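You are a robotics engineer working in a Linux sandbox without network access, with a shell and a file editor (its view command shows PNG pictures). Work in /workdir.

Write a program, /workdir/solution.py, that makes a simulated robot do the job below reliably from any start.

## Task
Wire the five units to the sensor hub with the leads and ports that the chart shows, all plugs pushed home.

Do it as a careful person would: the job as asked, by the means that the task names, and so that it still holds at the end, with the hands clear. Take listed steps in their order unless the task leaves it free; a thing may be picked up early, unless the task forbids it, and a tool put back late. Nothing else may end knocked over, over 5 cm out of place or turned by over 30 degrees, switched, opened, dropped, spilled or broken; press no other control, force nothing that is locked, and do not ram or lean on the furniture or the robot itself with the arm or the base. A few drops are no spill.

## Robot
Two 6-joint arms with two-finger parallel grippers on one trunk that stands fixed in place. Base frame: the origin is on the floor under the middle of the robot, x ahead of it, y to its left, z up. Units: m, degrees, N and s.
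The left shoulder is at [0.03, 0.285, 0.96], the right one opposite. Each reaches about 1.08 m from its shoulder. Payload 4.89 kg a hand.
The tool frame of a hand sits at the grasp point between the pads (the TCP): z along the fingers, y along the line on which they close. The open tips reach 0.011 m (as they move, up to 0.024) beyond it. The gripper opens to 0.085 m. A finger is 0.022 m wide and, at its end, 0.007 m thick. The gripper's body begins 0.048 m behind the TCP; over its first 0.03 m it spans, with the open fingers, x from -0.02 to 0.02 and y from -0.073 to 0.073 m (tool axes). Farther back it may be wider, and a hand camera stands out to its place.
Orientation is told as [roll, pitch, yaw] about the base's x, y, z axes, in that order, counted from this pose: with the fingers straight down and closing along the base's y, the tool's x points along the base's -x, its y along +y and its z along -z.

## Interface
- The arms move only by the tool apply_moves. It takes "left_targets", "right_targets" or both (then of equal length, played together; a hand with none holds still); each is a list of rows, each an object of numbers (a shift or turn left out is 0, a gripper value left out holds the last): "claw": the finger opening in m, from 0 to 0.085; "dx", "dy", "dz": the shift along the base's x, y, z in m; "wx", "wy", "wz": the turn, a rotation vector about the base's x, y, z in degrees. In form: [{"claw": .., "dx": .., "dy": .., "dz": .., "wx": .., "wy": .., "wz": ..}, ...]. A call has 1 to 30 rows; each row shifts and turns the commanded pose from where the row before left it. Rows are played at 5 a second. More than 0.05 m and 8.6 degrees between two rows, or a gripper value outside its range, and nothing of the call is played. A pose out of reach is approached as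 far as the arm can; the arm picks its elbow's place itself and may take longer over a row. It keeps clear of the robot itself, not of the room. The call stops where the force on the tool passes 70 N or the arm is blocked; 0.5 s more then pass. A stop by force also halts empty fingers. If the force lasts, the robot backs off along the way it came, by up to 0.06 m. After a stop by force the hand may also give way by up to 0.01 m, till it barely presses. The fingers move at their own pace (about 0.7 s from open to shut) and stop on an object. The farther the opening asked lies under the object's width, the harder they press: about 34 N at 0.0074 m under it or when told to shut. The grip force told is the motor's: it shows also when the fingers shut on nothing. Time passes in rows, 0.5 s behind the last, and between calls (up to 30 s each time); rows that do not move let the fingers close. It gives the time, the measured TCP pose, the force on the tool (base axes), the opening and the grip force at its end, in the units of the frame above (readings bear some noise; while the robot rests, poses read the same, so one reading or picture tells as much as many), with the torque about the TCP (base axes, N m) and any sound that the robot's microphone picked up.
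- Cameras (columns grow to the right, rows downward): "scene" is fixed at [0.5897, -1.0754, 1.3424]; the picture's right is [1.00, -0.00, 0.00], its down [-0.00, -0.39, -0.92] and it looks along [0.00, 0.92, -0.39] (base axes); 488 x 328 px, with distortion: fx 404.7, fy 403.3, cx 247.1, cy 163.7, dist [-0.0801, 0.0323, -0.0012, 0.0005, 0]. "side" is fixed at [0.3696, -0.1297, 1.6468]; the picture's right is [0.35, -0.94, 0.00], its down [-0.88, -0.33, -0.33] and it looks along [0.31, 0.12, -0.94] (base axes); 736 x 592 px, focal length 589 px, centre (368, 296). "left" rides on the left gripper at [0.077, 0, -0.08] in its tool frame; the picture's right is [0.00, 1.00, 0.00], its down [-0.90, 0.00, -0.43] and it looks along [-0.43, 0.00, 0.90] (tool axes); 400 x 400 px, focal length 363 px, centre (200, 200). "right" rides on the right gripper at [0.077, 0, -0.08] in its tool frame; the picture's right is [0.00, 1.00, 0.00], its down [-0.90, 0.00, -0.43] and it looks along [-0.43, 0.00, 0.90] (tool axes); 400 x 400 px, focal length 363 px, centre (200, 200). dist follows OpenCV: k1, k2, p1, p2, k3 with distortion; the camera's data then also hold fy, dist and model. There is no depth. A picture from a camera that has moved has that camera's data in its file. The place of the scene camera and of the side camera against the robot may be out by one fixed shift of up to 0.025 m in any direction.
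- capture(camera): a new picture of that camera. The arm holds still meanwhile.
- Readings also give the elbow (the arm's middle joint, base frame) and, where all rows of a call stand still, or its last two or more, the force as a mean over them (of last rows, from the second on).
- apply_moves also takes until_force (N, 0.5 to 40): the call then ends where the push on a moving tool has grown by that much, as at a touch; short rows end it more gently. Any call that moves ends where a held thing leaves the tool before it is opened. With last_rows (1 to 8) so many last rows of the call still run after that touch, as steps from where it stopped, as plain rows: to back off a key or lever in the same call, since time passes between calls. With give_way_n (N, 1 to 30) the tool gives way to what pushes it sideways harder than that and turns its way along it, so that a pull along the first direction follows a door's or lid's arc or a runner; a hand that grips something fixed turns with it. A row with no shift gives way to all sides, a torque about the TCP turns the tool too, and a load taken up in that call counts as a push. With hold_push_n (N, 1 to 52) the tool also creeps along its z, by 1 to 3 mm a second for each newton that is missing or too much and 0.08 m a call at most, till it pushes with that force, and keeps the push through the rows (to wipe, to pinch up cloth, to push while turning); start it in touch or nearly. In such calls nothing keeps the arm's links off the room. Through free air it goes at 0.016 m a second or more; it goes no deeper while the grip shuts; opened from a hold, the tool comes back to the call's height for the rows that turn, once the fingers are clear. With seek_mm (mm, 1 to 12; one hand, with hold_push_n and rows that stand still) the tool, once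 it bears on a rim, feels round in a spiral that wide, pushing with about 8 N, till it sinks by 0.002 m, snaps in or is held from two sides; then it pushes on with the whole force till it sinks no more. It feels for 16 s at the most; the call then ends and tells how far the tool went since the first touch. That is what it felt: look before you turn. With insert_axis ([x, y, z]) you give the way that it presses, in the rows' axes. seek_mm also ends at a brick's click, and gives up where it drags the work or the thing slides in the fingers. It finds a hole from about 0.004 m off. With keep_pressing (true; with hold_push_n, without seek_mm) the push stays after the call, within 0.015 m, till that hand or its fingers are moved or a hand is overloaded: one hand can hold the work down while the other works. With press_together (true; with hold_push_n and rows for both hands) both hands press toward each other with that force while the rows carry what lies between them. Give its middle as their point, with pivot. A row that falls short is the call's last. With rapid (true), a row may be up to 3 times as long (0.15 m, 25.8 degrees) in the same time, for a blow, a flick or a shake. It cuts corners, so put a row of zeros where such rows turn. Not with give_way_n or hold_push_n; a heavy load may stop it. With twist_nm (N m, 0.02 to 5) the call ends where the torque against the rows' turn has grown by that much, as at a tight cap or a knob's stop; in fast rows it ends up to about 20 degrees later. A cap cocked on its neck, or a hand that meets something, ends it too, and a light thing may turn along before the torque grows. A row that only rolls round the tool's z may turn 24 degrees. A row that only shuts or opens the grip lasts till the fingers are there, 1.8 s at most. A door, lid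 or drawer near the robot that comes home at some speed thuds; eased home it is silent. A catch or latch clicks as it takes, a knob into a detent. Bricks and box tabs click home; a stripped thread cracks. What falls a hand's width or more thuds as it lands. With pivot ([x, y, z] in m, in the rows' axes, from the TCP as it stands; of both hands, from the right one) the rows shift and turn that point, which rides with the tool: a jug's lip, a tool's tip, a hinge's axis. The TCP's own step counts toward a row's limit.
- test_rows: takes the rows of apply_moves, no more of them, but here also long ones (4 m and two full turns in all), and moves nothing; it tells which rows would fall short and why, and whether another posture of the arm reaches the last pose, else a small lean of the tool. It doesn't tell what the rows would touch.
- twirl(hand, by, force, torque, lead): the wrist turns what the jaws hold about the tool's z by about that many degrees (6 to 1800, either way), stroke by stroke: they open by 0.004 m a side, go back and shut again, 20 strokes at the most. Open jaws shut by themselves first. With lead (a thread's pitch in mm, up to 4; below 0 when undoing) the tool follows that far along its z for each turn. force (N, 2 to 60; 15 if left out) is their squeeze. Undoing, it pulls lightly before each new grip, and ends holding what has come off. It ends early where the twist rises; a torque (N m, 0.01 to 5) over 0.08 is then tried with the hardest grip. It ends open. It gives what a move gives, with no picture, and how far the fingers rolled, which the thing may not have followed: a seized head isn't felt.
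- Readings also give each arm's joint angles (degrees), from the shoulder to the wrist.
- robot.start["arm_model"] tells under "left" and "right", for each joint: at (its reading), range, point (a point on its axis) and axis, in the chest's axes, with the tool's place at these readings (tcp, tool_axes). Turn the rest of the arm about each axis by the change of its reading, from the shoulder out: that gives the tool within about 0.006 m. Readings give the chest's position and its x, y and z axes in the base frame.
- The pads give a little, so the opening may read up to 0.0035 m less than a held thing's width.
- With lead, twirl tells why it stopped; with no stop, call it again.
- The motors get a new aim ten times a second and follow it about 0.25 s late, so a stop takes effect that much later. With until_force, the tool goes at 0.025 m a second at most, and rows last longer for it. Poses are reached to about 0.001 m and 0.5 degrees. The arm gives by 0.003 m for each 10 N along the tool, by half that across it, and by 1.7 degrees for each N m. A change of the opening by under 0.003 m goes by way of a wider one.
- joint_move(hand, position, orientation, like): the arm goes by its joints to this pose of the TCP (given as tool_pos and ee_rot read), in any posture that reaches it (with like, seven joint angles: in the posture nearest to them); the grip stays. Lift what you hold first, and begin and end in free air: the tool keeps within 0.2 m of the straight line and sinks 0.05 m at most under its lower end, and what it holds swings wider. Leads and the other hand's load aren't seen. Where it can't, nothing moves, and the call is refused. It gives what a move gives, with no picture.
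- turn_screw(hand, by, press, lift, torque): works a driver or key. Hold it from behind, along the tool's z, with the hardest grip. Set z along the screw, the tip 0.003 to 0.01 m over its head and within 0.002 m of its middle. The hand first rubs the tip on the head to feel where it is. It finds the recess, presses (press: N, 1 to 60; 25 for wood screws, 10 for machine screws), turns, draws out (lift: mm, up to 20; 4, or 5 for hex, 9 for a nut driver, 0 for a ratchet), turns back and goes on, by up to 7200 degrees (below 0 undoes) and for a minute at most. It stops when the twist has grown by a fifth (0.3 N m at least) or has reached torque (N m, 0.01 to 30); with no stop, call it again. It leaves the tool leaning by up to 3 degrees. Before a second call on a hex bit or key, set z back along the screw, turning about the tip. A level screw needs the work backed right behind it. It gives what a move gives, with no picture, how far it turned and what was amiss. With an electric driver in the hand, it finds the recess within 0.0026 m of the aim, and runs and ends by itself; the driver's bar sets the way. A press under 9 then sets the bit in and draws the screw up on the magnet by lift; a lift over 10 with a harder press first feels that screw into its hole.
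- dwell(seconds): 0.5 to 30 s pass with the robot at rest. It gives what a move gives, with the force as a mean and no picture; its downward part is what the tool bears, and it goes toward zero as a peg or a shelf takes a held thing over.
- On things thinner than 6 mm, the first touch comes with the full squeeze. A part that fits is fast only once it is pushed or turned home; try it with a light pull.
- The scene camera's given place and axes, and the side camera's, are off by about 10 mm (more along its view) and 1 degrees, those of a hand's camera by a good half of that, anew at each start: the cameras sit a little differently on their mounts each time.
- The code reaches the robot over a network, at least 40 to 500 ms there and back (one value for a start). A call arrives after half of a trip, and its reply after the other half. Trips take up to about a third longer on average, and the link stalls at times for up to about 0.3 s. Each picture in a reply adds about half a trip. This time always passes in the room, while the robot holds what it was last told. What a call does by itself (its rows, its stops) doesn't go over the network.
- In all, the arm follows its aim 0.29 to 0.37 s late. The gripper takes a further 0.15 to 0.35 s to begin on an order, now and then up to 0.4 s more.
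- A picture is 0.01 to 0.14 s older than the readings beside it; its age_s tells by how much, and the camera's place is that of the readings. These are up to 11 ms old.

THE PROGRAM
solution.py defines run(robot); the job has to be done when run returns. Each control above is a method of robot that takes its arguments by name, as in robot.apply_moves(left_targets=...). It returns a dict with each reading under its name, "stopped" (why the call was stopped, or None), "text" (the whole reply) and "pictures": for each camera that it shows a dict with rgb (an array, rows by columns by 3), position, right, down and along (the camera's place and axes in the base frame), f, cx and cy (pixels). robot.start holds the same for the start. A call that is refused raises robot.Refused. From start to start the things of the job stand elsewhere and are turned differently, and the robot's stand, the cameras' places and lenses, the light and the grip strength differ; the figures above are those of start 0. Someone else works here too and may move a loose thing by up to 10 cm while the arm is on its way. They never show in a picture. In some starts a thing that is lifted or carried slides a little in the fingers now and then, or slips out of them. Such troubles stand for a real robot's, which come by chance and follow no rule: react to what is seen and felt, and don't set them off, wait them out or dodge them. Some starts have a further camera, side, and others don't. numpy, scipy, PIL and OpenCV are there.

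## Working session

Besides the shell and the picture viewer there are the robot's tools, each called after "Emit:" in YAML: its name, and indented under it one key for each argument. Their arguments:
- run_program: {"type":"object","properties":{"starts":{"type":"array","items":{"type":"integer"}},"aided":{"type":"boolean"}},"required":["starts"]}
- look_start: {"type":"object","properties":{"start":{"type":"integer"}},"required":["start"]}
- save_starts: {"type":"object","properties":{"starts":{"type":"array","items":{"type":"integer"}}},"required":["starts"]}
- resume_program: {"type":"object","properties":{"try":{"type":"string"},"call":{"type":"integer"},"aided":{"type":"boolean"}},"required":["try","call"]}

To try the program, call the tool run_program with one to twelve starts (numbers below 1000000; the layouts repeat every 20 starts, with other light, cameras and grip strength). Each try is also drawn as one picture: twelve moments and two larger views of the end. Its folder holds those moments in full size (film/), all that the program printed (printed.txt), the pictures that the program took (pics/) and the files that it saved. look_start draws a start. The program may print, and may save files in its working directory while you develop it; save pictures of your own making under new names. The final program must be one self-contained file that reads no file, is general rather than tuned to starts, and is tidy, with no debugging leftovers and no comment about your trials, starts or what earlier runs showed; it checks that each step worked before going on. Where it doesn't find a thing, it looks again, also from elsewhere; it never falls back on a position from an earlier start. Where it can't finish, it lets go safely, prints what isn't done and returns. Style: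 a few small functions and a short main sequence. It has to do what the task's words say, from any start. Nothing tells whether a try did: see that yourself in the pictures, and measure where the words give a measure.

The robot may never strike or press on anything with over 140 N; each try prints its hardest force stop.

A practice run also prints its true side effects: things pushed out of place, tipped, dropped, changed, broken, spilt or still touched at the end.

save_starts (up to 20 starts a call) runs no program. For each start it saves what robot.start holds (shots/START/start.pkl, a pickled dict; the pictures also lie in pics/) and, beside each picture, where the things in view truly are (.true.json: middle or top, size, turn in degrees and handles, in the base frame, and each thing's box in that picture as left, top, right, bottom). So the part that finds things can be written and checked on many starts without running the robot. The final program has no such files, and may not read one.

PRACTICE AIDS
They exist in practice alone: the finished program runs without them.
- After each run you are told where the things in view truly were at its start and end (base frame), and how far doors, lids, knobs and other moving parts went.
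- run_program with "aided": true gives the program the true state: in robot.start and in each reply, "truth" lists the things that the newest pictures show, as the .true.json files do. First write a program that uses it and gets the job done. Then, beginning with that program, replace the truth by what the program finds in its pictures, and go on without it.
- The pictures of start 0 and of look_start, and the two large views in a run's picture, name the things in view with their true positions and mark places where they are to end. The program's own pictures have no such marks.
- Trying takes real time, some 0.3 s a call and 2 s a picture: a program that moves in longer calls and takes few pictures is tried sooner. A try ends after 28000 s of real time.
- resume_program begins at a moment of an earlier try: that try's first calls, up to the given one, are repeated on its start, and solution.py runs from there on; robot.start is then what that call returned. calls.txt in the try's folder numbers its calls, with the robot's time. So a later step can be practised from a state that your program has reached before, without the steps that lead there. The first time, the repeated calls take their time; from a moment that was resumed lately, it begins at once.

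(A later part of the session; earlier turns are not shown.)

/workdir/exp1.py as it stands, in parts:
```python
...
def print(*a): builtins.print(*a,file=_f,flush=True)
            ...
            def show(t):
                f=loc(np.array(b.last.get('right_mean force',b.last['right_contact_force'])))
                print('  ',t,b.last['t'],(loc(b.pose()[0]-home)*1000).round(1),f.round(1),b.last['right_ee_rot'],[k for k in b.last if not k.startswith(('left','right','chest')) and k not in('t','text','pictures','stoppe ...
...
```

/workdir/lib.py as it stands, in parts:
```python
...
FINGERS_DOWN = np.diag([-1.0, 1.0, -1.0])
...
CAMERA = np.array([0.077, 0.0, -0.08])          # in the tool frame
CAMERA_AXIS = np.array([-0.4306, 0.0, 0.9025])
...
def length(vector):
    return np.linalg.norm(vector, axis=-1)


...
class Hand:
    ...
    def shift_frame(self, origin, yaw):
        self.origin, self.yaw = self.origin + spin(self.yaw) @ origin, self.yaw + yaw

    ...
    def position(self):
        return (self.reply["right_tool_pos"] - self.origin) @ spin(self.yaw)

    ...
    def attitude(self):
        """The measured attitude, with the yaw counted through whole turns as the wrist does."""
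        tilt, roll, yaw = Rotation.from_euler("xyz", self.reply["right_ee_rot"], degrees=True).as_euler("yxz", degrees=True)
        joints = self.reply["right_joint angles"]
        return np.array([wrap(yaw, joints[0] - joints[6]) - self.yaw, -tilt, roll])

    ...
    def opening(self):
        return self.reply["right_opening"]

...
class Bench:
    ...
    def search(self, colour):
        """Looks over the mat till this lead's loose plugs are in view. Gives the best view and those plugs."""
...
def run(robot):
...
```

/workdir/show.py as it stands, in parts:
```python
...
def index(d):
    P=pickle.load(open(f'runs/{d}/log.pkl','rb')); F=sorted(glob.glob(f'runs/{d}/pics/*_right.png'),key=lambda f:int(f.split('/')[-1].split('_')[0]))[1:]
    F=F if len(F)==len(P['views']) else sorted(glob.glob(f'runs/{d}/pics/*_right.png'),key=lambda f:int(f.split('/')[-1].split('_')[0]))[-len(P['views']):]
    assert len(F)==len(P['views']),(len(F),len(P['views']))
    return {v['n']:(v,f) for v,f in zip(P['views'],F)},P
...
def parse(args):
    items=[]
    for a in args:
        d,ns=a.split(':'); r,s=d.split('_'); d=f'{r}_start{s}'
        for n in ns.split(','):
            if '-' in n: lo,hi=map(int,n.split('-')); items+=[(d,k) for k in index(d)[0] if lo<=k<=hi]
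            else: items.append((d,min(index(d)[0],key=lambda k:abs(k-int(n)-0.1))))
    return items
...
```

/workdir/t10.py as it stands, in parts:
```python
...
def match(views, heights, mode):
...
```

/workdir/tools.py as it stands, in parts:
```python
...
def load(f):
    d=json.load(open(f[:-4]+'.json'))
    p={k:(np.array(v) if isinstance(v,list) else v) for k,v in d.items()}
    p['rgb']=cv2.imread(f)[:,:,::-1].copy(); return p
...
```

Emit:
run_program:
  starts: [222,223,226,228,230,234,235,236,237,239,252,313]

```text
start 222: the program ran to its end; ended at 671 s after 344 calls; force stops 0; side effects: none; picture: runs/021_start222/film.png
truly, at the start (base frame, m): green lead middle [0.424, 0.089, 0.743]; green plug middle [0.472, 0.184, 0.747], turned -41.0 degrees; green plug middle [0.513, 0.149, 0.747], turned -41.0 degrees; red lead middle [0.499, 0.032, 0.743]; red plug middle [0.546, 0.129, 0.747], turned -40.0 degrees; red plug middle [0.587, 0.094, 0.747], turned -40.0 degrees; white lead middle [0.784, -0.291, 0.743]; white plug middle [0.825, -0.192, 0.747], turned -36.0 degrees; white plug middle [0.868, -0.224, 0.747], turned -36.0 degrees; blue lead middle [0.703, -0.148, 0.743]; blue plug middle [0.789, -0.084, 0.747], turned -68.0 degrees; blue plug middle [0.809, -0.135, 0.747], turned -68.0 degrees; yellow lead middle [0.605, -0.132, 0.743]; yellow plug middle [0.601, -0.026, 0.747], turned -13.0 degrees; yellow plug middle [0.654, -0.037, 0.747], turned -13.0 degrees; wiring chart middle [0.865, 0.186, 0.873], turned -45.0 degrees
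truly, at the end (base frame, m): green lead middle [0.54, 0.095, 0.761]; green plug middle [0.54, 0.226, 0.78], turned -45.0 degrees; green plug middle [0.67, 0.096, 0.78], turned -45.0 degrees; red lead middle [0.591, 0.043, 0.761]; red plug middle [0.593, 0.173, 0.78], turned -45.0 degrees; red plug middle [0.721, 0.044, 0.78], turned -45.0 degrees; white lead middle [0.765, -0.121, 0.764]; white plug middle [0.747, 0.019, 0.78], turned -45.0 degrees; white plug middle [0.905, -0.139, 0.78], turned -45.0 degrees; blue lead middle [0.713, -0.068, 0.763]; blue plug middle [0.696, 0.07, 0.78], turned -45.0 degrees; blue plug middle [0.851, -0.086, 0.78], turned -45.0 degrees; yellow lead middle [0.661, -0.016, 0.76]; yellow plug middle [0.645, 0.121, 0.78], turned -45.0 degrees; yellow plug middle [0.798, -0.032, 0.78], turned -45.0 degrees

start 223: the program ran to its end; ended at 742 s after 351 calls; force stops 0; side effects: none; picture: runs/021_start223/film.png
truly, at the start (base frame, m): green lead middle [0.389, 0.008, 0.743]; green plug middle [0.445, 0.099, 0.747], turned -46.0 degrees; green plug middle [0.482, 0.06, 0.747], turned -46.0 degrees; red lead middle [0.511, -0.002, 0.744]; red plug middle [0.575, 0.085, 0.747], turned -49.0 degrees; red plug middle [0.61, 0.04, 0.747], turned -55.0 degrees; white lead middle [0.787, -0.244, 0.743]; white plug middle [0.814, -0.14, 0.747], turned -29.0 degrees; white plug middle [0.862, -0.166, 0.747], turned -29.0 degrees; blue lead middle [0.711, -0.16, 0.743]; blue plug middle [0.748, -0.059, 0.747], turned -35.0 degrees; blue plug middle [0.792, -0.09, 0.747], turned -35.0 degrees; yellow lead middle [0.573, -0.029, 0.743]; yellow plug middle [0.667, 0.021, 0.747], turned -77.0 degrees;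 yellow plug middle [0.68, -0.031, 0.747], turned -77.0 degrees; wiring chart middle [0.863, 0.184, 0.873], turned -44.0 degrees
truly, at the end (base frame, m): green lead middle [0.54, 0.094, 0.76]; green plug middle [0.54, 0.226, 0.78], turned -45.0 degrees; green plug middle [0.67, 0.096, 0.78], turned -45.0 degrees; red lead middle [0.59, 0.043, 0.76]; red plug middle [0.593, 0.173, 0.78], turned -45.0 degrees; red plug middle [0.721, 0.045, 0.78], turned -45.0 degrees; white lead middle [0.765, -0.121, 0.764]; white plug middle [0.747, 0.019, 0.78], turned -45.0 degrees; white plug middle [0.905, -0.138, 0.78], turned -45.0 degrees; blue lead middle [0.713, -0.068, 0.763]; blue plug middle [0.696, 0.07, 0.78], turned -45.0 degrees; blue plug middle [0.851, -0.085, 0.78], turned -45.0 degrees; yellow lead middle [0.66, -0.016, 0.763]; yellow plug middle [0.645, 0.121, 0.78], turned -45.0 degrees; yellow plug middle [0.799, -0.032, 0.78], turned -45.0 degrees

start 226: the program ran to its end; ended at 875 s after 458 calls; force stops 0; side effects: none; picture: runs/021_start226/film.png
truly, at the start (base frame, m): green lead middle [0.434, 0.033, 0.743]; green plug middle [0.508, 0.112, 0.747], turned -57.0 degrees; green plug middle [0.537, 0.066, 0.747], turned -57.0 degrees; red lead middle [0.515, -0.058, 0.743]; red plug middle [0.592, 0.017, 0.747], turned -60.0 degrees; red plug middle [0.619, -0.03, 0.747], turned -60.0 degrees; white lead middle [0.686, -0.286, 0.743]; white plug middle [0.777, -0.229, 0.747], turned -72.0 degrees; white plug middle [0.793, -0.28, 0.747], turned -72.0 degrees; blue lead middle [0.728, -0.226, 0.749]; blue plug middle [0.759, -0.126, 0.747], turned -31.0 degrees; blue plug middle [0.805, -0.154, 0.747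], turned -31.0 degrees; yellow lead middle [0.642, -0.15, 0.743]; yellow plug middle [0.681, -0.05, 0.747], turned -36.0 degrees; yellow plug middle [0.725, -0.082, 0.747], turned -36.0 degrees; wiring chart middle [0.858, 0.111, 0.873], turned -44.0 degrees
truly, at the end (base frame, m): green lead middle [0.539, 0.024, 0.761]; green plug middle [0.54, 0.155, 0.78], turned -45.0 degrees; green plug middle [0.67, 0.025, 0.779], turned -45.0 degrees; red lead middle [0.581, -0.011, 0.762]; red plug middle [0.594, 0.102, 0.78], turned -45.0 degrees; red plug middle [0.72, -0.026, 0.78], turned -48.0 degrees; white lead middle [0.763, -0.193, 0.772]; white plug middle [0.747, -0.052, 0.78], turned -45.0 degrees; white plug middle [0.904, -0.209, 0.78], turned -45.0 degrees; blue lead middle [0.729, -0.11, 0.768]; blue plug middle [0.696, -0.001, 0.78], turned -44.0 degrees; blue plug middle [0.851, -0.156, 0.78], turned -46.0 degrees; yellow lead middle [0.66, -0.089, 0.769]; yellow plug middle [0.645, 0.05, 0.78], turned -45.0 degrees; yellow plug middle [0.798, -0.103, 0.781], turned -45.0 degrees

start 228: the program ran to its end; ended at 644 s after 318 calls; force stops 0; side effects: none; picture: runs/021_start228/film.png
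truly, at the start (base frame, m): green lead middle [0.459, -0.151, 0.743]; green plug middle [0.519, -0.062, 0.747], turned -48.0 degrees; green plug middle [0.555, -0.102, 0.747], turned -48.0 degrees; red lead middle [0.571, -0.076, 0.743]; red plug middle [0.605, 0.026, 0.747], turned -33.0 degrees; red plug middle [0.65, -0.003, 0.747], turned -33.0 degrees; white lead middle [0.714, -0.404, 0.743]; white plug middle [0.77, -0.312, 0.747], turned -45.0 degrees; white plug middle [0.807, -0.35, 0.747], turned -45.0 degrees; blue lead middle [0.672, -0.319, 0.743]; blue plug middle [0.717, -0.222, 0.747], turned -39.0 degrees; blue plug middle [0.759, -0.256, 0.747], turned -39.0 degrees; yellow lead middle [0.594, -0.158, 0.743]; yellow plug middle [0.688, -0.101, 0.747], turned -83.0 degrees; yellow plug middle [0.695, -0.155, 0.747], turned -83.0 degrees; wiring chart middle [0.9, 0.08, 0.873], turned -45.0 degrees
truly, at the end (base frame, m): green lead middle [0.576, -0.011, 0.76]; green plug middle [0.576, 0.12, 0.78], turned -45.0 degrees; green plug middle [0.706, -0.01, 0.78], turned -45.0 degrees; red lead middle [0.626, -0.063, 0.76]; red plug middle [0.629, 0.067, 0.78], turned -45.0 degrees; red plug middle [0.757, -0.061, 0.78], turned -45.0 degrees; white lead middle [0.801, -0.227, 0.76]; white plug middle [0.782, -0.087, 0.78], turned -45.0 degrees; white plug middle [0.94, -0.244, 0.78], turned -45.0 degrees; blue lead middle [0.748, -0.175, 0.765]; blue plug middle [0.731, -0.036, 0.779], turned -45.0 degrees; blue plug middle [0.887, -0.191, 0.78], turned -45.0 degrees; yellow lead middle [0.698, -0.125, 0.764]; yellow plug middle [0.68, 0.015, 0.78], turned -45.0 degrees; yellow plug middle [0.834, -0.138, 0.78], turned -45.0 degrees

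start 230: the program ran to its end; ended at 610 s after 308 calls; force stops 0; side effects: none; picture: runs/021_start230/film.png
truly, at the start (base frame, m): green lead middle [0.458, 0.04, 0.744]; green plug middle [0.497, 0.147, 0.747], turned -30.0 degrees; green plug middle [0.532, 0.107, 0.748], turned -30.0 degrees; red lead middle [0.536, 0.03, 0.744]; red plug middle [0.612, 0.103, 0.747], turned -61.0 degrees; red plug middle [0.636, 0.066, 0.747], turned -56.0 degrees; white lead middle [0.744, -0.29, 0.743]; white plug middle [0.745, -0.183, 0.747], turned -16.0 degrees; white plug middle [0.798, -0.198, 0.747], turned -15.0 degrees; blue lead middle [0.769, -0.143, 0.743]; blue plug middle [0.811, -0.045, 0.747], turned -38.0 degrees; blue plug middle [0.854, -0.078, 0.747], turned -38.0 degrees; yellow lead middle [0.701, -0.08, 0.743]; yellow plug middle [0.717, 0.026, 0.747], turned -24.0 degrees; yellow plug middle [0.767, 0.004, 0.747], turned -24.0 degrees; wiring chart middle [0.9, 0.221, 0.873], turned -45.0 degrees
truly, at the end (base frame, m): green lead middle [0.575, 0.13, 0.761]; green plug middle [0.576, 0.261, 0.78], turned -45.0 degrees; green plug middle [0.706, 0.131, 0.78], turned -45.0 degrees; red lead middle [0.626, 0.078, 0.76]; red plug middle [0.629, 0.208, 0.78], turned -45.0 degrees; red plug middle [0.757, 0.08, 0.78], turned -45.0 degrees; white lead middle [0.802, -0.086, 0.761]; white plug middle [0.782, 0.054, 0.781], turned -44.0 degrees; white plug middle [0.94, -0.103, 0.78], turned -45.0 degrees; blue lead middle [0.748, -0.034, 0.766]; blue plug middle [0.731, 0.105, 0.78], turned -45.0 degrees; blue plug middle [0.887, -0.05, 0.78], turned -45.0 degrees; yellow lead middle [0.695, 0.018, 0.765];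 yellow plug middle [0.68, 0.156, 0.78], turned -45.0 degrees; yellow plug middle [0.834, 0.003, 0.78], turned -45.0 degrees

start 234: the program ran to its end; ended at 648 s after 355 calls; force stops 0; side effects: none; picture: runs/021_start234/film.png
truly, at the start (base frame, m): green lead middle [0.456, 0.056, 0.743]; green plug middle [0.501, 0.153, 0.747], turned -40.0 degrees; green plug middle [0.543, 0.119, 0.747], turned -40.0 degrees; red lead middle [0.536, -0.025, 0.743]; red plug middle [0.568, 0.078, 0.747], turned -32.0 degrees; red plug middle [0.614, 0.049, 0.747], turned -32.0 degrees; white lead middle [0.659, -0.29, 0.742]; white plug middle [0.726, -0.207, 0.747], turned -53.0 degrees; white plug middle [0.758, -0.25, 0.747], turned -53.0 degrees; blue lead middle [0.707, -0.151, 0.743]; blue plug middle [0.777, -0.071, 0.747], turned -56.0 degrees; blue plug middle [0.807, -0.115, 0.747], turned -56.0 degrees; yellow lead middle [0.618, -0.107, 0.743]; yellow plug middle [0.637, -0.002, 0.747], turned -25.0 degrees; yellow plug middle [0.686, -0.025, 0.747], turned -25.0 degrees; wiring chart middle [0.866, 0.182, 0.873], turned -47.0 degrees
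truly, at the end (base frame, m): green lead middle [0.54, 0.095, 0.76]; green plug middle [0.54, 0.226, 0.78], turned -45.0 degrees; green plug middle [0.671, 0.095, 0.78], turned -45.0 degrees; red lead middle [0.591, 0.043, 0.76]; red plug middle [0.593, 0.173, 0.78], turned -45.0 degrees; red plug middle [0.721, 0.044, 0.779], turned -45.0 degrees; white lead middle [0.766, -0.121, 0.76]; white plug middle [0.747, 0.019, 0.78], turned -45.0 degrees; white plug middle [0.904, -0.139, 0.78], turned -45.0 degrees; blue lead middle [0.713, -0.069, 0.765]; blue plug middle [0.696, 0.07, 0.78], turned -45.0 degrees; blue plug middle [0.851, -0.086, 0.78], turned -45.0 degrees; yellow lead middle [0.66, -0.017, 0.764]; yellow plug middle [0.645, 0.121, 0.78], turned -45.0 degrees; yellow plug middle [0.798, -0.032, 0.78], turned -45.0 degrees

start 235: the program ran to its end; ended at 773 s after 356 calls; force stops 0; side effects: none; picture: runs/021_start235/film.png
truly, at the start (base frame, m): green lead middle [0.327, 0.061, 0.743]; green plug middle [0.415, 0.121, 0.747], turned -70.0 degrees; green plug middle [0.434, 0.07, 0.747], turned -70.0 degrees; red lead middle [0.387, -0.042, 0.743]; red plug middle [0.471, 0.025, 0.747], turned -66.0 degrees; red plug middle [0.493, -0.025, 0.747], turned -66.0 degrees; white lead middle [0.573, -0.311, 0.743]; white plug middle [0.672, -0.268, 0.747], turned -81.0 degrees; white plug middle [0.68, -0.322, 0.747], turned -81.0 degrees; blue lead middle [0.633, -0.202, 0.743]; blue plug middle [0.675, -0.104, 0.747], turned -38.0 degrees; blue plug middle [0.718, -0.137, 0.747], turned -38.0 degrees; yellow lead middle [0.482, -0.136, 0.743]; yellow plug middle [0.569, -0.073, 0.747], turned -69.0 degrees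; yellow plug middle [0.588, -0.124, 0.747], turned -69.0 degrees; wiring chart middle [0.794, 0.115, 0.873], turned -45.0 degrees
truly, at the end (base frame, m): green lead middle [0.469, 0.024, 0.762]; green plug middle [0.47, 0.155, 0.78], turned -45.0 degrees; green plug middle [0.6, 0.025, 0.78], turned -45.0 degrees; red lead middle [0.52, -0.028, 0.76]; red plug middle [0.523, 0.102, 0.78], turned -45.0 degrees; red plug middle [0.651, -0.026, 0.78], turned -45.0 degrees; white lead middle [0.695, -0.192, 0.76]; white plug middle [0.676, -0.052, 0.78], turned -45.0 degrees; white plug middle [0.834, -0.209, 0.78], turned -45.0 degrees; blue lead middle [0.642, -0.14, 0.767]; blue plug middle [0.625, -0.001, 0.78], turned -45.0 degrees; blue plug middle [0.781, -0.156, 0.78], turned -45.0 degrees; yellow lead middle [0.589, -0.088, 0.766]; yellow plug middle [0.574, 0.05, 0.78], turned -45.0 degrees; yellow plug middle [0.728, -0.103, 0.78], turned -45.0 degrees

start 236: the program ran to its end; ended at 718 s after 368 calls; force stops 0; side effects: none; picture: runs/021_start236/film.png
truly, at the start (base frame, m): green lead middle [0.368, 0.006, 0.743]; green plug middle [0.417, 0.101, 0.747], turned -42.0 degrees; green plug middle [0.457, 0.065, 0.747], turned -42.0 degrees; red lead middle [0.485, -0.005, 0.743]; red plug middle [0.526, 0.095, 0.747], turned -37.0 degrees; red plug middle [0.569, 0.063, 0.747], turned -37.0 degrees; white lead middle [0.724, -0.258, 0.743]; white plug middle [0.796, -0.178, 0.747], turned -56.0 degrees; white plug middle [0.826, -0.223, 0.747], turned -56.0 degrees; blue lead middle [0.643, -0.169, 0.743]; blue plug middle [0.71, -0.085, 0.747], turned -53.0 degrees; blue plug middle [0.742, -0.128,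 0.747], turned -53.0 degrees; yellow lead middle [0.534, -0.138, 0.743]; yellow plug middle [0.569, -0.037, 0.747], turned -34.0 degrees; yellow plug middle [0.614, -0.068, 0.747], turned -34.0 degrees; wiring chart middle [0.84, 0.148, 0.873], turned -46.0 degrees
truly, at the end (base frame, m): green lead middle [0.505, 0.059, 0.76]; green plug middle [0.505, 0.19, 0.78], turned -45.0 degrees; green plug middle [0.635, 0.06, 0.779], turned -45.0 degrees; red lead middle [0.556, 0.007, 0.76]; red plug middle [0.558, 0.137, 0.78], turned -45.0 degrees; red plug middle [0.686, 0.009, 0.78], turned -45.0 degrees; white lead middle [0.73, -0.157, 0.764]; white plug middle [0.712, -0.016, 0.78], turned -45.0 degrees; white plug middle [0.869, -0.174, 0.78], turned -45.0 degrees; blue lead middle [0.678, -0.103, 0.763]; blue plug middle [0.661, 0.035, 0.78], turned -45.0 degrees; blue plug middle [0.816, -0.121, 0.78], turned -45.0 degrees; yellow lead middle [0.625, -0.052, 0.762]; yellow plug middle [0.61, 0.086, 0.78], turned -45.0 degrees; yellow plug middle [0.763, -0.068, 0.78], turned -45.0 degrees

start 237: the program ran to its end; ended at 673 s after 332 calls; force stops 0; side effects: none; picture: runs/021_start237/film.png
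truly, at the start (base frame, m): green lead middle [0.438, -0.003, 0.743]; green plug middle [0.506, 0.081, 0.747], turned -53.0 degrees; green plug middle [0.538, 0.038, 0.747], turned -53.0 degrees; red lead middle [0.611, -0.127, 0.743]; red plug middle [0.614, -0.021, 0.747], turned -12.0 degrees; red plug middle [0.667, -0.033, 0.747], turned -12.0 degrees; white lead middle [0.749, -0.354, 0.743]; white plug middle [0.839, -0.296, 0.747], turned -72.0 degrees; white plug middle [0.856, -0.347, 0.747], turned -72.0 degrees; blue lead middle [0.742, -0.236, 0.743]; blue plug middle [0.793, -0.142, 0.747], turned -43.0 degrees; blue plug middle [0.833, -0.179, 0.747], turned -43.0 degrees; yellow lead middle [0.651, -0.219, 0.743]; yellow plug middle [0.653, -0.112, 0.747], turned -16.0 degrees; yellow plug middle [0.705, -0.127, 0.747], turned -16.0 degrees; wiring chart middle [0.9, 0.079, 0.873], turned -45.0 degrees
truly, at the end (base frame, m): green lead middle [0.575, -0.012, 0.763]; green plug middle [0.576, 0.12, 0.78], turned -45.0 degrees; green plug middle [0.706, -0.011, 0.78], turned -45.0 degrees; red lead middle [0.624, -0.061, 0.76]; red plug middle [0.629, 0.066, 0.78], turned -45.0 degrees; red plug middle [0.757, -0.062, 0.78], turned -45.0 degrees; white lead middle [0.8, -0.228, 0.764]; white plug middle [0.782, -0.087, 0.78], turned -45.0 degrees; white plug middle [0.94, -0.245, 0.78], turned -45.0 degrees; blue lead middle [0.748, -0.175, 0.763]; blue plug middle [0.731, -0.036, 0.78], turned -45.0 degrees; blue plug middle [0.887, -0.192, 0.78], turned -45.0 degrees; yellow lead middle [0.695, -0.122, 0.764]; yellow plug middle [0.68, 0.015, 0.78], turned -45.0 degrees; yellow plug middle [0.834, -0.139, 0.78], turned -45.0 degrees

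start 239: the program ran to its end; ended at 709 s after 334 calls; force stops 0; side effects: none; picture: runs/021_start239/film.png
truly, at the start (base frame, m): green lead middle [0.431, 0.105, 0.743]; green plug middle [0.468, 0.206, 0.747], turned -34.0 degrees; green plug middle [0.512, 0.176, 0.747], turned -34.0 degrees; red lead middle [0.494, 0.003, 0.743]; red plug middle [0.571, 0.078, 0.747], turned -60.0 degrees; red plug middle [0.598, 0.031, 0.747], turned -60.0 degrees; white lead middle [0.78, -0.278, 0.743]; white plug middle [0.799, -0.172, 0.747], turned -25.0 degrees; white plug middle [0.848, -0.195, 0.747], turned -25.0 degrees; blue lead middle [0.731, -0.16, 0.743]; blue plug middle [0.74, -0.054, 0.747], turned -19.0 degrees; blue plug middle [0.791, -0.072, 0.747], turned -19.0 degrees; yellow lead middle [0.654, -0.108, 0.743]; yellow plug middle [0.643, -0.002, 0.747], turned -9.0 degrees; yellow plug middle [0.696, -0.01, 0.747], turned -9.0 degrees; wiring chart middle [0.865, 0.186, 0.873], turned -45.0 degrees
truly, at the end (base frame, m): green lead middle [0.54, 0.095, 0.76]; green plug middle [0.54, 0.226, 0.78], turned -45.0 degrees; green plug middle [0.671, 0.095, 0.78], turned -45.0 degrees; red lead middle [0.591, 0.043, 0.76]; red plug middle [0.593, 0.173, 0.78], turned -45.0 degrees; red plug middle [0.721, 0.045, 0.78], turned -45.0 degrees; white lead middle [0.765, -0.121, 0.764]; white plug middle [0.747, 0.019, 0.78], turned -45.0 degrees; white plug middle [0.905, -0.139, 0.78], turned -45.0 degrees; blue lead middle [0.713, -0.069, 0.764]; blue plug middle [0.696, 0.07, 0.78], turned -45.0 degrees; blue plug middle [0.851, -0.086, 0.78], turned -45.0 degrees; yellow lead middle [0.66, -0.016, 0.763];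 yellow plug middle [0.645, 0.121, 0.78], turned -45.0 degrees; yellow plug middle [0.798, -0.033, 0.78], turned -45.0 degrees

start 252: the program ran to its end; ended at 732 s after 380 calls; force stops 0; side effects: none; picture: runs/021_start252/film.png
truly, at the start (base frame, m): green lead middle [0.406, 0.023, 0.744]; green plug middle [0.473, 0.108, 0.747], turned -54.0 degrees; green plug middle [0.505, 0.063, 0.747], turned -51.0 degrees; red lead middle [0.48, 0.008, 0.743]; red plug middle [0.575, 0.057, 0.747], turned -77.0 degrees; red plug middle [0.587, 0.004, 0.747], turned -77.0 degrees; white lead middle [0.603, -0.242, 0.742]; white plug middle [0.681, -0.168, 0.748], turned -61.0 degrees; white plug middle [0.707, -0.216, 0.747], turned -61.0 degrees; blue lead middle [0.679, -0.18, 0.751]; blue plug middle [0.719, -0.109, 0.747], turned -19.0 degrees; blue plug middle [0.77, -0.128, 0.747], turned -20.0 degrees; yellow lead middle [0.606, -0.056, 0.743]; yellow plug middle [0.632, 0.05, 0.747], turned -34.0 degrees; yellow plug middle [0.677, 0.02, 0.747], turned -34.0 degrees; wiring chart middle [0.865, 0.186, 0.873], turned -45.0 degrees
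truly, at the end (base frame, m): green lead middle [0.54, 0.094, 0.76]; green plug middle [0.54, 0.226, 0.78], turned -45.0 degrees; green plug middle [0.67, 0.095, 0.78], turned -45.0 degrees; red lead middle [0.591, 0.042, 0.761]; red plug middle [0.593, 0.173, 0.78], turned -45.0 degrees; red plug middle [0.721, 0.045, 0.78], turned -45.0 degrees; white lead middle [0.763, -0.12, 0.76]; white plug middle [0.747, 0.018, 0.78], turned -42.0 degrees; white plug middle [0.903, -0.138, 0.78], turned -49.0 degrees; blue lead middle [0.711, -0.061, 0.766]; blue plug middle [0.696, 0.07, 0.78], turned -45.0 degrees; blue plug middle [0.851, -0.086, 0.779], turned -45.0 degrees; yellow lead middle [0.662, -0.02, 0.764]; yellow plug middle [0.645, 0.121, 0.78], turned -45.0 degrees; yellow plug middle [0.799, -0.033, 0.78], turned -45.0 degrees

start 313: the program ran to its end; ended at 738 s after 360 calls; force stops 0; side effects: none; picture: runs/021_start313/film.png
truly, at the start (base frame, m): green lead middle [0.5, 0.035, 0.746]; green plug middle [0.489, 0.141, 0.747], turned -9.0 degrees; green plug middle [0.547, 0.134, 0.748], turned -14.0 degrees; red lead middle [0.514, 0.051, 0.76]; red plug middle [0.594, 0.114, 0.747], turned -98.0 degrees; red plug middle [0.619, 0.068, 0.748], turned 8.0 degrees; white lead middle [0.846, -0.222, 0.743]; white plug middle [0.859, -0.115, 0.747], turned -22.0 degrees; white plug middle [0.909, -0.135, 0.747], turned -22.0 degrees; blue lead middle [0.724, -0.187, 0.743]; blue plug middle [0.732, -0.081, 0.747], turned -19.0 degrees; blue plug middle [0.783, -0.099, 0.747], turned -19.0 degrees; yellow lead middle [0.686, -0.072, 0.743]; yellow plug middle [0.72, 0.029, 0.747], turned -34.0 degrees; yellow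 plug middle [0.765, -0.001, 0.747], turned -34.0 degrees; wiring chart middle [0.9, 0.221, 0.873], turned -45.0 degrees
truly, at the end (base frame, m): green lead middle [0.574, 0.13, 0.764]; green plug middle [0.576, 0.261, 0.78], turned -44.0 degrees; green plug middle [0.705, 0.131, 0.78], turned -47.0 degrees; red lead middle [0.631, 0.075, 0.766]; red plug middle [0.629, 0.208, 0.78], turned -115.0 degrees; red plug middle [0.756, 0.079, 0.781], turned 80.0 degrees; white lead middle [0.799, -0.087, 0.766]; white plug middle [0.782, 0.054, 0.78], turned -45.0 degrees; white plug middle [0.939, -0.104, 0.78], turned -45.0 degrees; blue lead middle [0.747, -0.033, 0.768]; blue plug middle [0.731, 0.105, 0.78], turned -45.0 degrees; blue plug middle [0.887, -0.05, 0.78], turned -45.0 degrees; yellow lead middle [0.696, 0.018, 0.759]; yellow plug middle [0.68, 0.156, 0.78], turned -45.0 degrees; yellow plug middle [0.834, 0.003, 0.779], turned -45.0 degrees
```

```bash
cd /workdir && python3 summ.py 021 && cat runs/021_*/printed.txt | head
```

```text
021_start222 | YELLOW: P@42 t C2@62 h s1 C7@79 h | GREEN: P@98 t C0@118 h s1 C3@137 h | RED: P@156 t C1@177 h s1 C5@195 h | BLUE: P@214 t C8@235 h s1 C4@254 h | WHITE: P@269 t C9@290 h s1 C6@307 h | INSPECT@320 ok END 671.0 n=10
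021_start223 | GREEN: C0@48 h s1 C3@70 h | RED: P@90 t C1@111 h s1 C5@131 h | YELLOW: P@152 t C2@176 h s1 C7@194 h | BLUE: P@215 t C8@236 h s1 C4@254 h | WHITE: P@272 t C9@294 h s1 C6@312 h | INSPECT@327 ok END 742.0 n=10
021_start226 | BLUE: P@44 t P@63 t P@83 crowded NOGRASP C4@89+50 h s1 NOGRASP s1 | RED: P@116 t P@135 t F2 P@150 t F2 crowded C5@170 h s1 C1@189 h | BLUE: s1 NOGRASP s1 P@212 t s1 crowded C8@234+5 h | GREEN: P@257 t C0@280 h s1 C3@299 h | YELLOW: P@325 t C2@346 h s1 C7@363 h SEEK | WHITE: P@383 t C9@403 h s1 C6@422 h | INSPECT@436 ok END 875.3 n=10
021_start228 | GREEN: crowded C3@48 h s1 C0@65 h | WHITE: C9@89 h s1 C6@108 h | RED: P@130 t C1@151 h s1 C5@170 h | YELLOW: P@189 t C2@210 h s1 C7@227 h | BLUE: P@243 t C8@265 h s1 C4@284 h | INSPECT@297 ok END 644.3 n=10
021_start230 | WHITE: crowded C9@48 h s1 crowded C6@65+20 h | RED: C1@89 h s1 C5@106 h | GREEN: P@125 t C0@145 h s1 C3@164 h | YELLOW: P@183 t C7@204 h s1 C2@221 h | BLUE: P@237 t C8@257 h s1 C4@274 h | INSPECT@287 ok END 610.1 n=10
021_start234 | WHITE: C9@46 h s1 C6@63 h | GREEN: P@86 t C0@108 h S s1 C3@127 h | RED: P@148 t C1@168 h s1 C5@187 h | YELLOW: P@206 t F2 P@220 t C2@241 h s1 C7@258 h S | BLUE: P@275 t C8@295 h S s1 C4@318 h | INSPECT@333 ok END 648.2 n=10
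021_start235 | WHITE: C9@44 h s1 C6@61 h | GREEN: P@81 t P@100 P@102 C0@106 h s1 NOGRASP s1 | RED: P@133 t P@151 t C1@171 h s1 C5@188 h | GREEN: s1 C3@210 h | YELLOW: P@229 t C2@249 h s1 C7@266 h | BLUE: P@281 t C8@302 h s1 C4@321 h | INSPECT@335 ok END 773.1 n=10
021_start236 | GREEN: P@48 t C0@68 h s1 C3@87 h | RED: P@109 t C1@130 h s1 C5@150 h | YELLOW: P@173 t s3 C2@194 h s1 C7@214 h | BLUE: P@235 t C4@256 h s1 C8@274 h | WHITE: P@290 t C9@314 h s1 C6@331 h S S | INSPECT@347 ok END 718.0 n=10
021_start237 | RED: P@41 t C1@61 h s1 C5@78 h | GREEN: P@97 t C0@117 h s1 C3@134 h | YELLOW: P@153 t C2@173 h s1 C7@190 h | BLUE: P@209 t C8@229 h s1 C4@246 h | WHITE: P@261 t C9@281 h s1 C6@298 h | INSPECT@311 ok END 672.5 n=10
021_start239 | GREEN: P@41 t C0@61 h s1 crowded C3@78+5 h | RED: P@98 t C1@118 h s1 C5@135 h | YELLOW: P@154 t C2@174 h s1 C7@191 h | BLUE: P@210 t C8@230 h s1 C4@247 h | WHITE: P@262 t C9@283 h s1 C6@300 h | INSPECT@313 ok END 708.5 n=10
021_start252 | WHITE: crowded NOGRASP | GREEN: P@55 t P@73 t C0@93 h s1 crowded C3@110+5 h | WHITE: crowded NOGRASP P@140 t C6@161 h s1 C9@178 h | RED: P@198 t C1@218 h s1 C5@235 h | BLUE: P@255 t C8@276 h s1 crowded C4@293+15 h | YELLOW: P@309 t C2@329 h s1 C7@346 h | INSPECT@359 ok END 731.6 n=10
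021_start313 S | YELLOW: P@42 t C7@62 h s1 C2@79 h | GREEN: C0@100 h s1 S C3@118 h | RED: P@137 t GONE F2 P@146 t P@165 t crowded NOGRASP C1@187+20 h s1 crowded C5@207+15 h SEEK | BLUE: P@231 t C8@251 h s1 C4@268 h | WHITE: S P@284 t C9@305 h SEEK s1 C6@326 h | INSPECT@339 ok END 738.2 n=10
```

View /workdir/runs/021_start226/film.png

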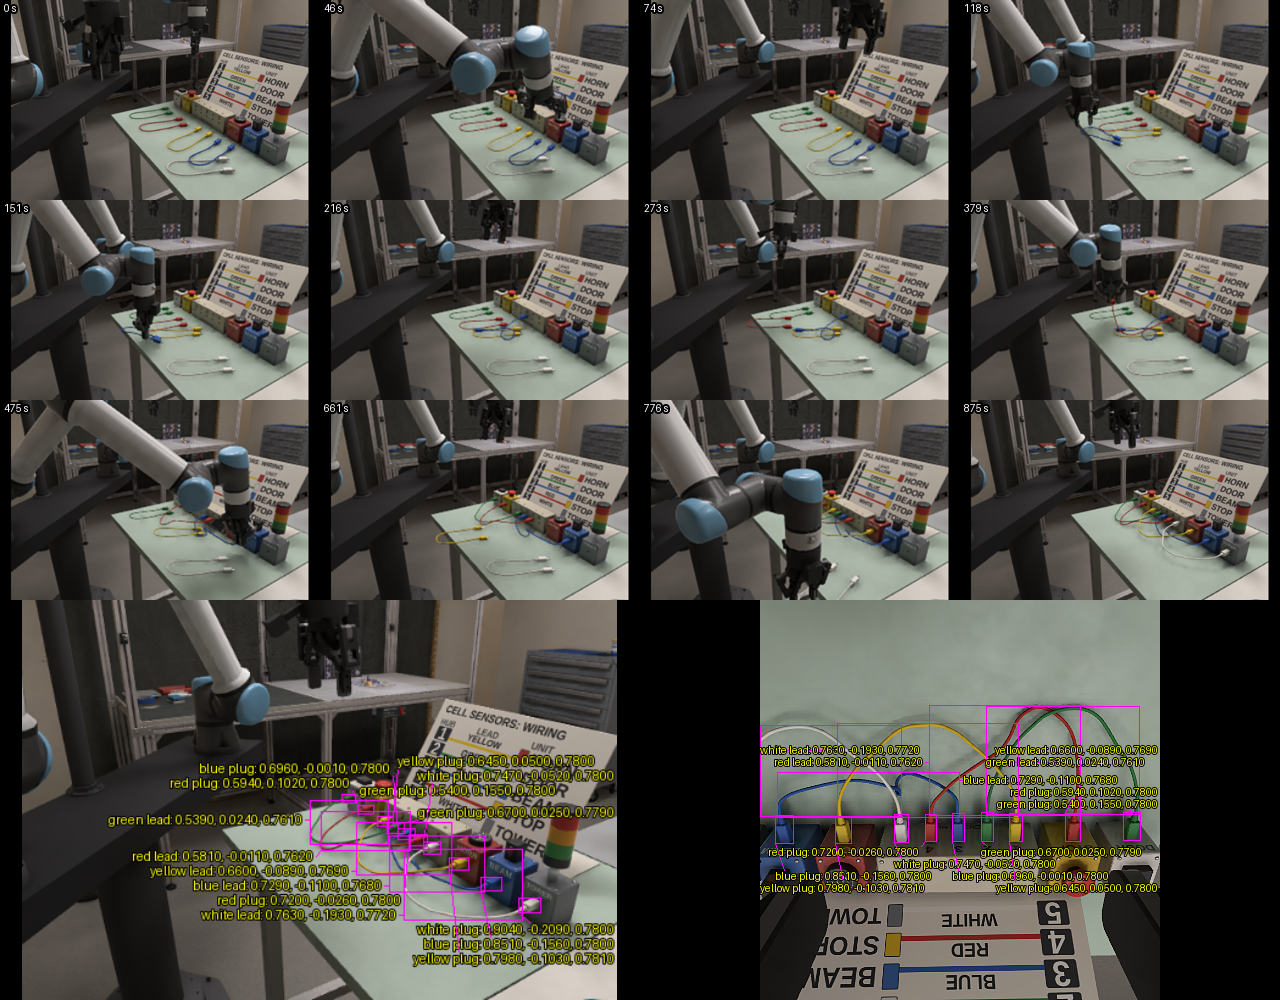

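```bash
cd /workdir && sed -n 1,200p runs/021_start226/log.txt | grep -E "overlap|next_lead|open_place|search|pull_cable|take_cable|hemmed|^ *mv c(5|7)[0-9]" | cut -c1-200 | head -40; python3 show.py 021_226:44,63,83,100,116,135,166,208
```

```text
overlap B V40 yellow = (False inf)
overlap B V40 green = (False inf)
overlap B V42 blue = (True inf)
overlap B V40 red = (False inf)
overlap B V42 white = (True 237)
next_lead B () = blue
  search B blue = (V44 [[-0.0429, -0.1859, 0.007, 13.6667, 0.0], [-0.0565, -0.1337, 0.007, 13.6667, 0.0]])
  overlap B V44 blue = (True inf)
  open_place B V44 blue [[-0.0429, -0.1859, 0.007, 13.6667, 0.0], [-0.0565, -0.1337, 0.007, 13.6667, 0.0]] [] = ([-0.2, 0.0002, 0.007] -62.43)
    [81s c46] take_cable B blue [-0.2111, -0.2015, 0.003, 114.4191, 0.02] -65.58
      mv c50 to [-0.2111, -0.2015, 0.0295] err [0.3 0.6 1.5] att [-65.4  -0.    0.1] F [ 0.  -1.  -0.2] op 0.0203  
      mv c51 to [-0.2111, -0.2015, 0.0215] err [-0.2  0.1  2.1] att [-65.4  -0.    0.1] F [-0.6 -0.3  0.7] op 0.0203  stopped in row 7 (right hand): the force on the tool changed by as much as was ask
      mv c52 to [-0.2113, -0.2013, 0.0241] err [-0.3 -1.  -0.4] att [-65.4  -0.    0.1] F [ 0.1 -0.2 -0.6] op 0.0203  
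    [97s c54] pull_cable H [-0.3112, 0.1237, 0.003] -62.43
      mv c55 to [-0.2114, -0.2022, 0.0359] err [-0.   0.1 -0.3] att [-65.4  -0.    0.1] F [ 0.8 -0.2 -0.4] op 0.0031  
      mv c57 to [-0.3112, 0.1237, 0.0356] err [ 0.6  1.  -0.7] att [-127.9    0.2    0.1] F [ 0.3 -0.4  0. ] op 0.0031  
      mv c59 to [-0.3107, 0.1245, 0.0399] err [0.3 0.3 0.5] att [-96.7  -0.3   0. ] F [-0.3 -0.3 -0.2] op 0.0405  
  search B blue = (V63 [[-0.249, -0.0317, 0.007, 300.0, 0.0], [-0.2319, -0.0051, 0.007, 286.0, 0.0]])
  overlap B V63 blue = (True inf)
  hemmed_in V63 blue [[-0.249, -0.0317, 0.007, 300.0, 0.0], [-0.2319, -0.0051, 0.007, 286.0, 0.0]] = ([-0.2319, -0.0051, 0.007, 286.0, 0.0])
  hemmed_in V63 blue [[-0.249, -0.0317, 0.007, 300.0, 0.0], [-0.2319, -0.0051, 0.007, 286.0, 0.0]] = ([-0.2319, -0.0051, 0.007, 286.0, 0.0])
  open_place B V63 blue [[-0.2319, -0.0051, 0.007, 286.0, 0.0]] [[-0.249, -0.0317, 0.007, 300.0, 0.0]] = ([-0.21, 0.0949, 0.007] -16)
    [132s c66] take_cable B blue [-0.2749, 0.0096, 0.003, 125.8784, 0.02] -54.12
      mv c71 to [-0.2749, 0.0096, 0.0295] err [ 1.4 -0.2  2. ] att [-54.1   0.2   0.3] F [ 0.7 -0.3 -0.6] op 0.0202  
      mv c72 to [-0.2749, 0.0096, 0.0215] err [-0.  -0.3  2.3] att [-54.1   0.2   0.3] F [ 0.6 -0.1  1.5] op 0.0202  stopped in row 7 (right hand): the force on the tool changed by as much as was aske
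      mv c73 to [-0.2749, 0.0093, 0.0243] err [ 0.   0.  -0.5] att [-54.2   0.2   0.3] F [-0.3 -0.1  0.4] op 0.0202  
    [149s c75] pull_cable H [-0.2471, 0.1212, 0.003] -16
      mv c76 to [-0.2749, 0.0094, 0.036] err [ 0.8 -0.7  1.1] att [-54.2   0.2   0.3] F [ 0.1 -0.2  1. ] op 0.0038  
      mv c77 to [-0.2471, 0.1212, 0.0371] err [ 0.   0.5 -0.6] att [-70.2   0.2  -0.1] F [ 0.3 -0.7 -0.1] op 0.0038  
      mv c79 to [-0.2471, 0.1216, 0.0415] err [ 0.   0.  -0.2] att [-62.1   0.2  -0.1] F [-0.4 -0.1  0. ] op 0.0405  
  search B blue = (V83 [[-0.244, 0.0315, 0.007, 279.3333, 0.0], [-0.2329, 0.0735, 0.007, 311.6667, 0.0]])
  overlap B V83 blue = (True inf)
  hemmed_in V83 blue [[-0.244, 0.0315, 0.007, 279.3333, 0.0], [-0.2329, 0.0735, 0.007, 311.6667, 0.0]] = ([-0.244, 0.0315, 0.007, 279.3333, 0.0] [-0.2329, 0.0735, 0.007, 311.6667, 0.0])
  hemmed_in V83 blue [[-0.244, 0.0315, 0.007, 279.3333, 0.0], [-0.2329, 0.0735, 0.007, 311.6667, 0.0]] = ([-0.244, 0.0315, 0.007, 279.3333, 0.0] [-0.2329, 0.0735, 0.007, 311.6667, 0.0])
  open_place B V83 blue [[-0.244, 0.0315, 0.007, 279.3333, 0.0]] [[-0.2329, 0.0735, 0.007, 311.6667, 0.0]] = ([-0.2, 0.1115, 0.007] -19.33)
  search B blue = (V85 [[-0.244, 0.032, 0.007, 279.3333, 0.0], [-0.2336, 0.0737, 0.007, 311.6667, 0.0]])
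  overlap B V85 blue = (True inf)
  hemmed_in V85 blue [[-0.244, 0.032, 0.007, 279.3333, 0.0], [-0.2336, 0.0737, 0.007, 311.6667, 0.0]] = ([-0.244, 0.032, 0.007, 279.3333, 0.0] [-0.2336, 0.0737, 0.007, 311.6667, 0.0])
  search B blue = (V106 [[-0.196, 0.0466, 0.007, 145.3333, 0.0]])
  overlap B V106 blue = (True inf)
```

View /workdir/v/a.png

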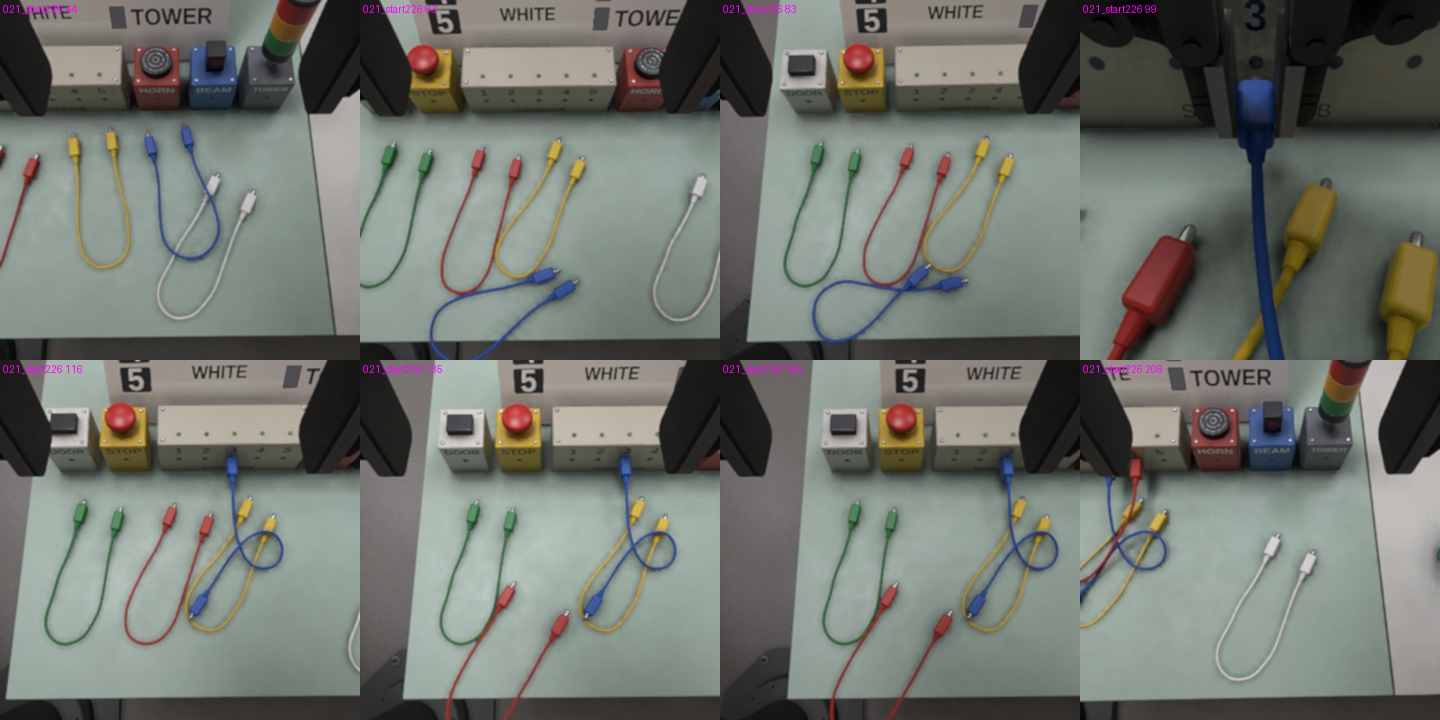

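```bash
cd /workdir && cat > t28.py <<'E'
import glob,re,numpy as np,lib
from lib import *
R=[]
for f in sorted(sum((glob.glob(f'runs/{r}_*/log.txt') for r in ('017','019','020','021','022','023','024')),[])):
    if '213' in f: continue
    L=open(f).read().split('\n'); seen=set()
    for i,l in enumerate(L):
        m=re.match(r'\s*open_place B V(\d+) (\w+) (\[\[.*?\]\])( \[\])? = \((\[.*\]) (.*)\)',l)
        if not m or m[2] in seen: continue
        seen.add(m[2]); p,g=np.array(eval(m[3])),np.array(eval(m[5]))
        if len(p)<2: continue
        t=g-p[:,:3].mean(0)
        n=sum(bool(re.search(rf'\] drag B \w+ {m[2]} ',x)) for x in L[i:])
        R.append((abs(t[1]),length(t),float(m[6]),n,f[5:17],m[1],m[2]))
R.sort()
A=np.array([r[:4] for r in R])
for lo,hi in((0,.02),(.02,.04),(.04,.07),(.07,.1),(.1,.3)):
    s=(A[:,0]>=lo)&(A[:,0]<hi); print(lo,hi,s.sum(),'extra drags share %.2f'%(A[s,3]>1).mean(),'mean %.2f'%A[s,3].mean())
for r in R[-14:]: print('%.3f %.3f %.0f %d'%r[:4],*r[4:])
E
python3 t28.py
```

```text
<string>:1: SyntaxWarning: list indices must be integers or slices, not list; perhaps you missed a comma?
Traceback (most recent call last):
  File "/workdir/t28.py", line 10, in <module>
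    seen.add(m[2]); p,g=np.array(eval(m[3])),np.array(eval(m[5]))
                                 ~~~~^^^^^^
  File "<string>", line 1, in <module>
TypeError: list indices must be integers or slices, not list
```

```bash
cd /workdir && sed -i 's/(\\\[\\\[.\*?\\\]\\\])( \\\[\\\])?/(\\[\\[[^=]*?\\]\\])( \\[\\]| \\[\\[.*\\]\\])?/' t28.py && grep "m=re" t28.py && python3 t28.py
```

```text
        m=re.match(r'\s*open_place B V(\d+) (\w+) (\[\[[^=]*?\]\])( \[\]| \[\[.*\]\])? = \((\[.*\]) (.*)\)',l)
0 0.02 134 extra drags share 0.16 mean 1.54
0.02 0.04 32 extra drags share 0.12 mean 1.34
0.04 0.07 17 extra drags share 0.35 mean 1.47
0.07 0.1 5 extra drags share 0.00 mean 1.00
0.1 0.3 4 extra drags share 0.25 mean 1.75
0.050 0.140 -31 1 020_start253 42 yellow
0.050 0.140 -30 1 017_start153 41 yellow
0.050 0.139 10 1 021_start226 325 yellow
0.060 0.135 -11 3 021_start226 116 red
0.060 0.164 14 1 021_start235 281 blue
0.070 0.071 87 1 021_start252 140 white
0.070 0.143 8 1 017_start118 177 yellow
0.080 0.080 90 1 017_start112 148 white
0.080 0.080 90 1 019_start132 134 white
0.080 0.080 90 1 020_start232 142 white
0.110 0.155 -35 1 021_start223 90 red
0.130 0.173 56 1 019_start138 158 yellow
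0.160 0.220 -62 4 021_start226 44 blue
0.190 0.246 -46 1 019_start101 44 blue
```

```bash
cd /workdir && cat > t29.py <<'E'
import pickle,sys,numpy as np,traceback,copy,warnings,show
import lib
from lib import *
from scipy.spatial.transform import Rotation as R
class Fake:
    class Refused(Exception): pass
    def __init__(s,mode):
        s.start=pickle.load(open('shots/0/start.pkl','rb')); s.r=copy.deepcopy(s.start); s.mode=mode; s.n=0; s.r['stopped']=None
    def apply_moves(s,right_targets=(),**k):
        s.n+=1
        for row in right_targets:
            s.r['right_tool_pos']=np.array(s.r['right_tool_pos'])+[row.get(k,0) for k in('dx','dy','dz')]
            s.r['right_ee_rot']=(R.from_rotvec([row.get(k,0) for k in('wx','wy','wz')],degrees=True)*R.from_euler('xyz',s.r['right_ee_rot'],degrees=True)).as_euler('xyz',degrees=True)
            s.r['right_opening']=row.get('claw',s.r['right_opening'])
        return dict(s.r)
    def capture(s,camera):
        T=R.from_euler('xyz',s.r['right_ee_rot'],degrees=True).as_matrix()@FINGERS_DOWN
        rgb={'grey':np.full((400,400,3),120),'black':np.zeros((400,400,3)),'white':np.full((400,400,3),255),'noise':np.random.randint(0,255,(400,400,3)),'mat':np.random.normal([150,170,145],2,(400,400,3))}[s.mode].astype(np.uint8)
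        return dict(pictures=dict(right=dict(rgb=rgb,position=s.r['right_tool_pos']+T@CAMERA,right=T@[0,1,0],down=T@[-.9025,0,-.4306],along=T@CAMERA_AXIS,f=363,cx=200,cy=200)))
def attempt(name,mode):
    f=Fake(mode)
    try: print(name,mode,end=': '); run(f)
    except Exception: print('CRASH',traceback.format_exc()[-420:])
for m in('grey','black'): attempt('all',m)
P=show.index('021_start222')[1]
def frame(hand): hand.shift_frame(P['origin'],P['yaw'])
lib.find_row=frame
for m in('grey','black','noise'): attempt('after row',m)
lib.survey_row=lambda h:(P['bench']['ports'],np.random.rand(10,3),2)
for m in('grey','black','noise'): attempt('after survey',m)
lib.read_chart=lambda *a:P['bench']['wiring']
for m in('mat','black','white','noise'): attempt('after chart',m)
E
timeout 550 python3 t29.py 2>&1 | cut -c1-260
```

```text
all grey: Not done: the wiring is unfinished, since the hub and its units were not found
all black: Not done: the wiring is unfinished, since the hub and its units were not found
after row grey: Not done: the wiring is unfinished, since the ten ports were not found
after row black: Not done: the wiring is unfinished, since the ten ports were not found
after row noise: Not done: the wiring is unfinished, since the ten ports were not found
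after survey grey: Not done: the wiring is unfinished, since the chart could not be read
after survey black: Not done: the wiring is unfinished, since the chart could not be read
after survey noise: Not done: the wiring is unfinished, since the chart could not be read
after chart mat: Not done: these leads are not plugged in at both ends: yellow, green, blue, red, white
after chart black: Not done: these leads are not plugged in at both ends: yellow, green, blue, red, white
after chart white: Not done: these leads are not plugged in at both ends: yellow, green, blue, red, white
after chart noise: CRASH , in measure_mat
    self.corners = np.array([[xs.min(), ys.min()], [0, ys.max()]])
                              ~~~~~~^^
    return umr_minimum(a, axis, None, out, keepdims, initial, where)
ValueError: zero-size array to reduction operation minimum which has no identity
```

```bash
cd /workdir && python3 - <<'E'
import ast,re
s=open('lib.py').read(); t=ast.parse(s)
names=[n.name for n in ast.walk(t) if isinstance(n,(ast.FunctionDef,ast.ClassDef))]+[x.id for n in t.body if isinstance(n,ast.Assign) for tg in n.targets for x in ast.walk(tg) if isinstance(x,ast.Name)]+[a.asname or a.name for n in t.body if isinstance(n,(ast.Import,ast.ImportFrom)) for a in n.names]
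print('unused',[n for n in names if len(re.findall(r'\b'+n+r'\b',s))<2])
for f in ast.walk(t):
    if isinstance(f,ast.FunctionDef):
        st={n.id for n in ast.walk(f) if isinstance(n,ast.Name) and isinstance(n.ctx,ast.Store)}|{a.arg for a in f.args.args}
        ld={n.id for n in ast.walk(f) if isinstance(n,ast.Name) and isinstance(n.ctx,ast.Load)}
        if st-ld-{'_','self'}: print(f.name,'unused locals',st-ld-{'_','self'})
L=s.split('\n'); print(len(L),'lines; >120:',[(i+1,len(l)) for i,l in enumerate(L) if len(l)>120])
print(sorted(((f.end_lineno-f.lineno+1,f.name) for f in ast.walk(t) if isinstance(f,ast.FunctionDef)),reverse=True)[:8], sum(isinstance(f,ast.FunctionDef) for f in ast.walk(t)))
E
```

```text
unused []
1139 lines; >120: [(132, 124), (226, 125), (248, 124), (324, 122), (380, 121), (391, 126), (481, 121), (692, 126), (700, 123), (706, 125), (922, 129), (923, 125), (1107, 121)]
[(27, 'open_place'), (27, 'drag'), (21, 'move'), (21, 'link_holes'), (21, 'find_holes'), (20, 'outline'), (20, 'fit_plug'), (18, 'next_lead')] 116
```

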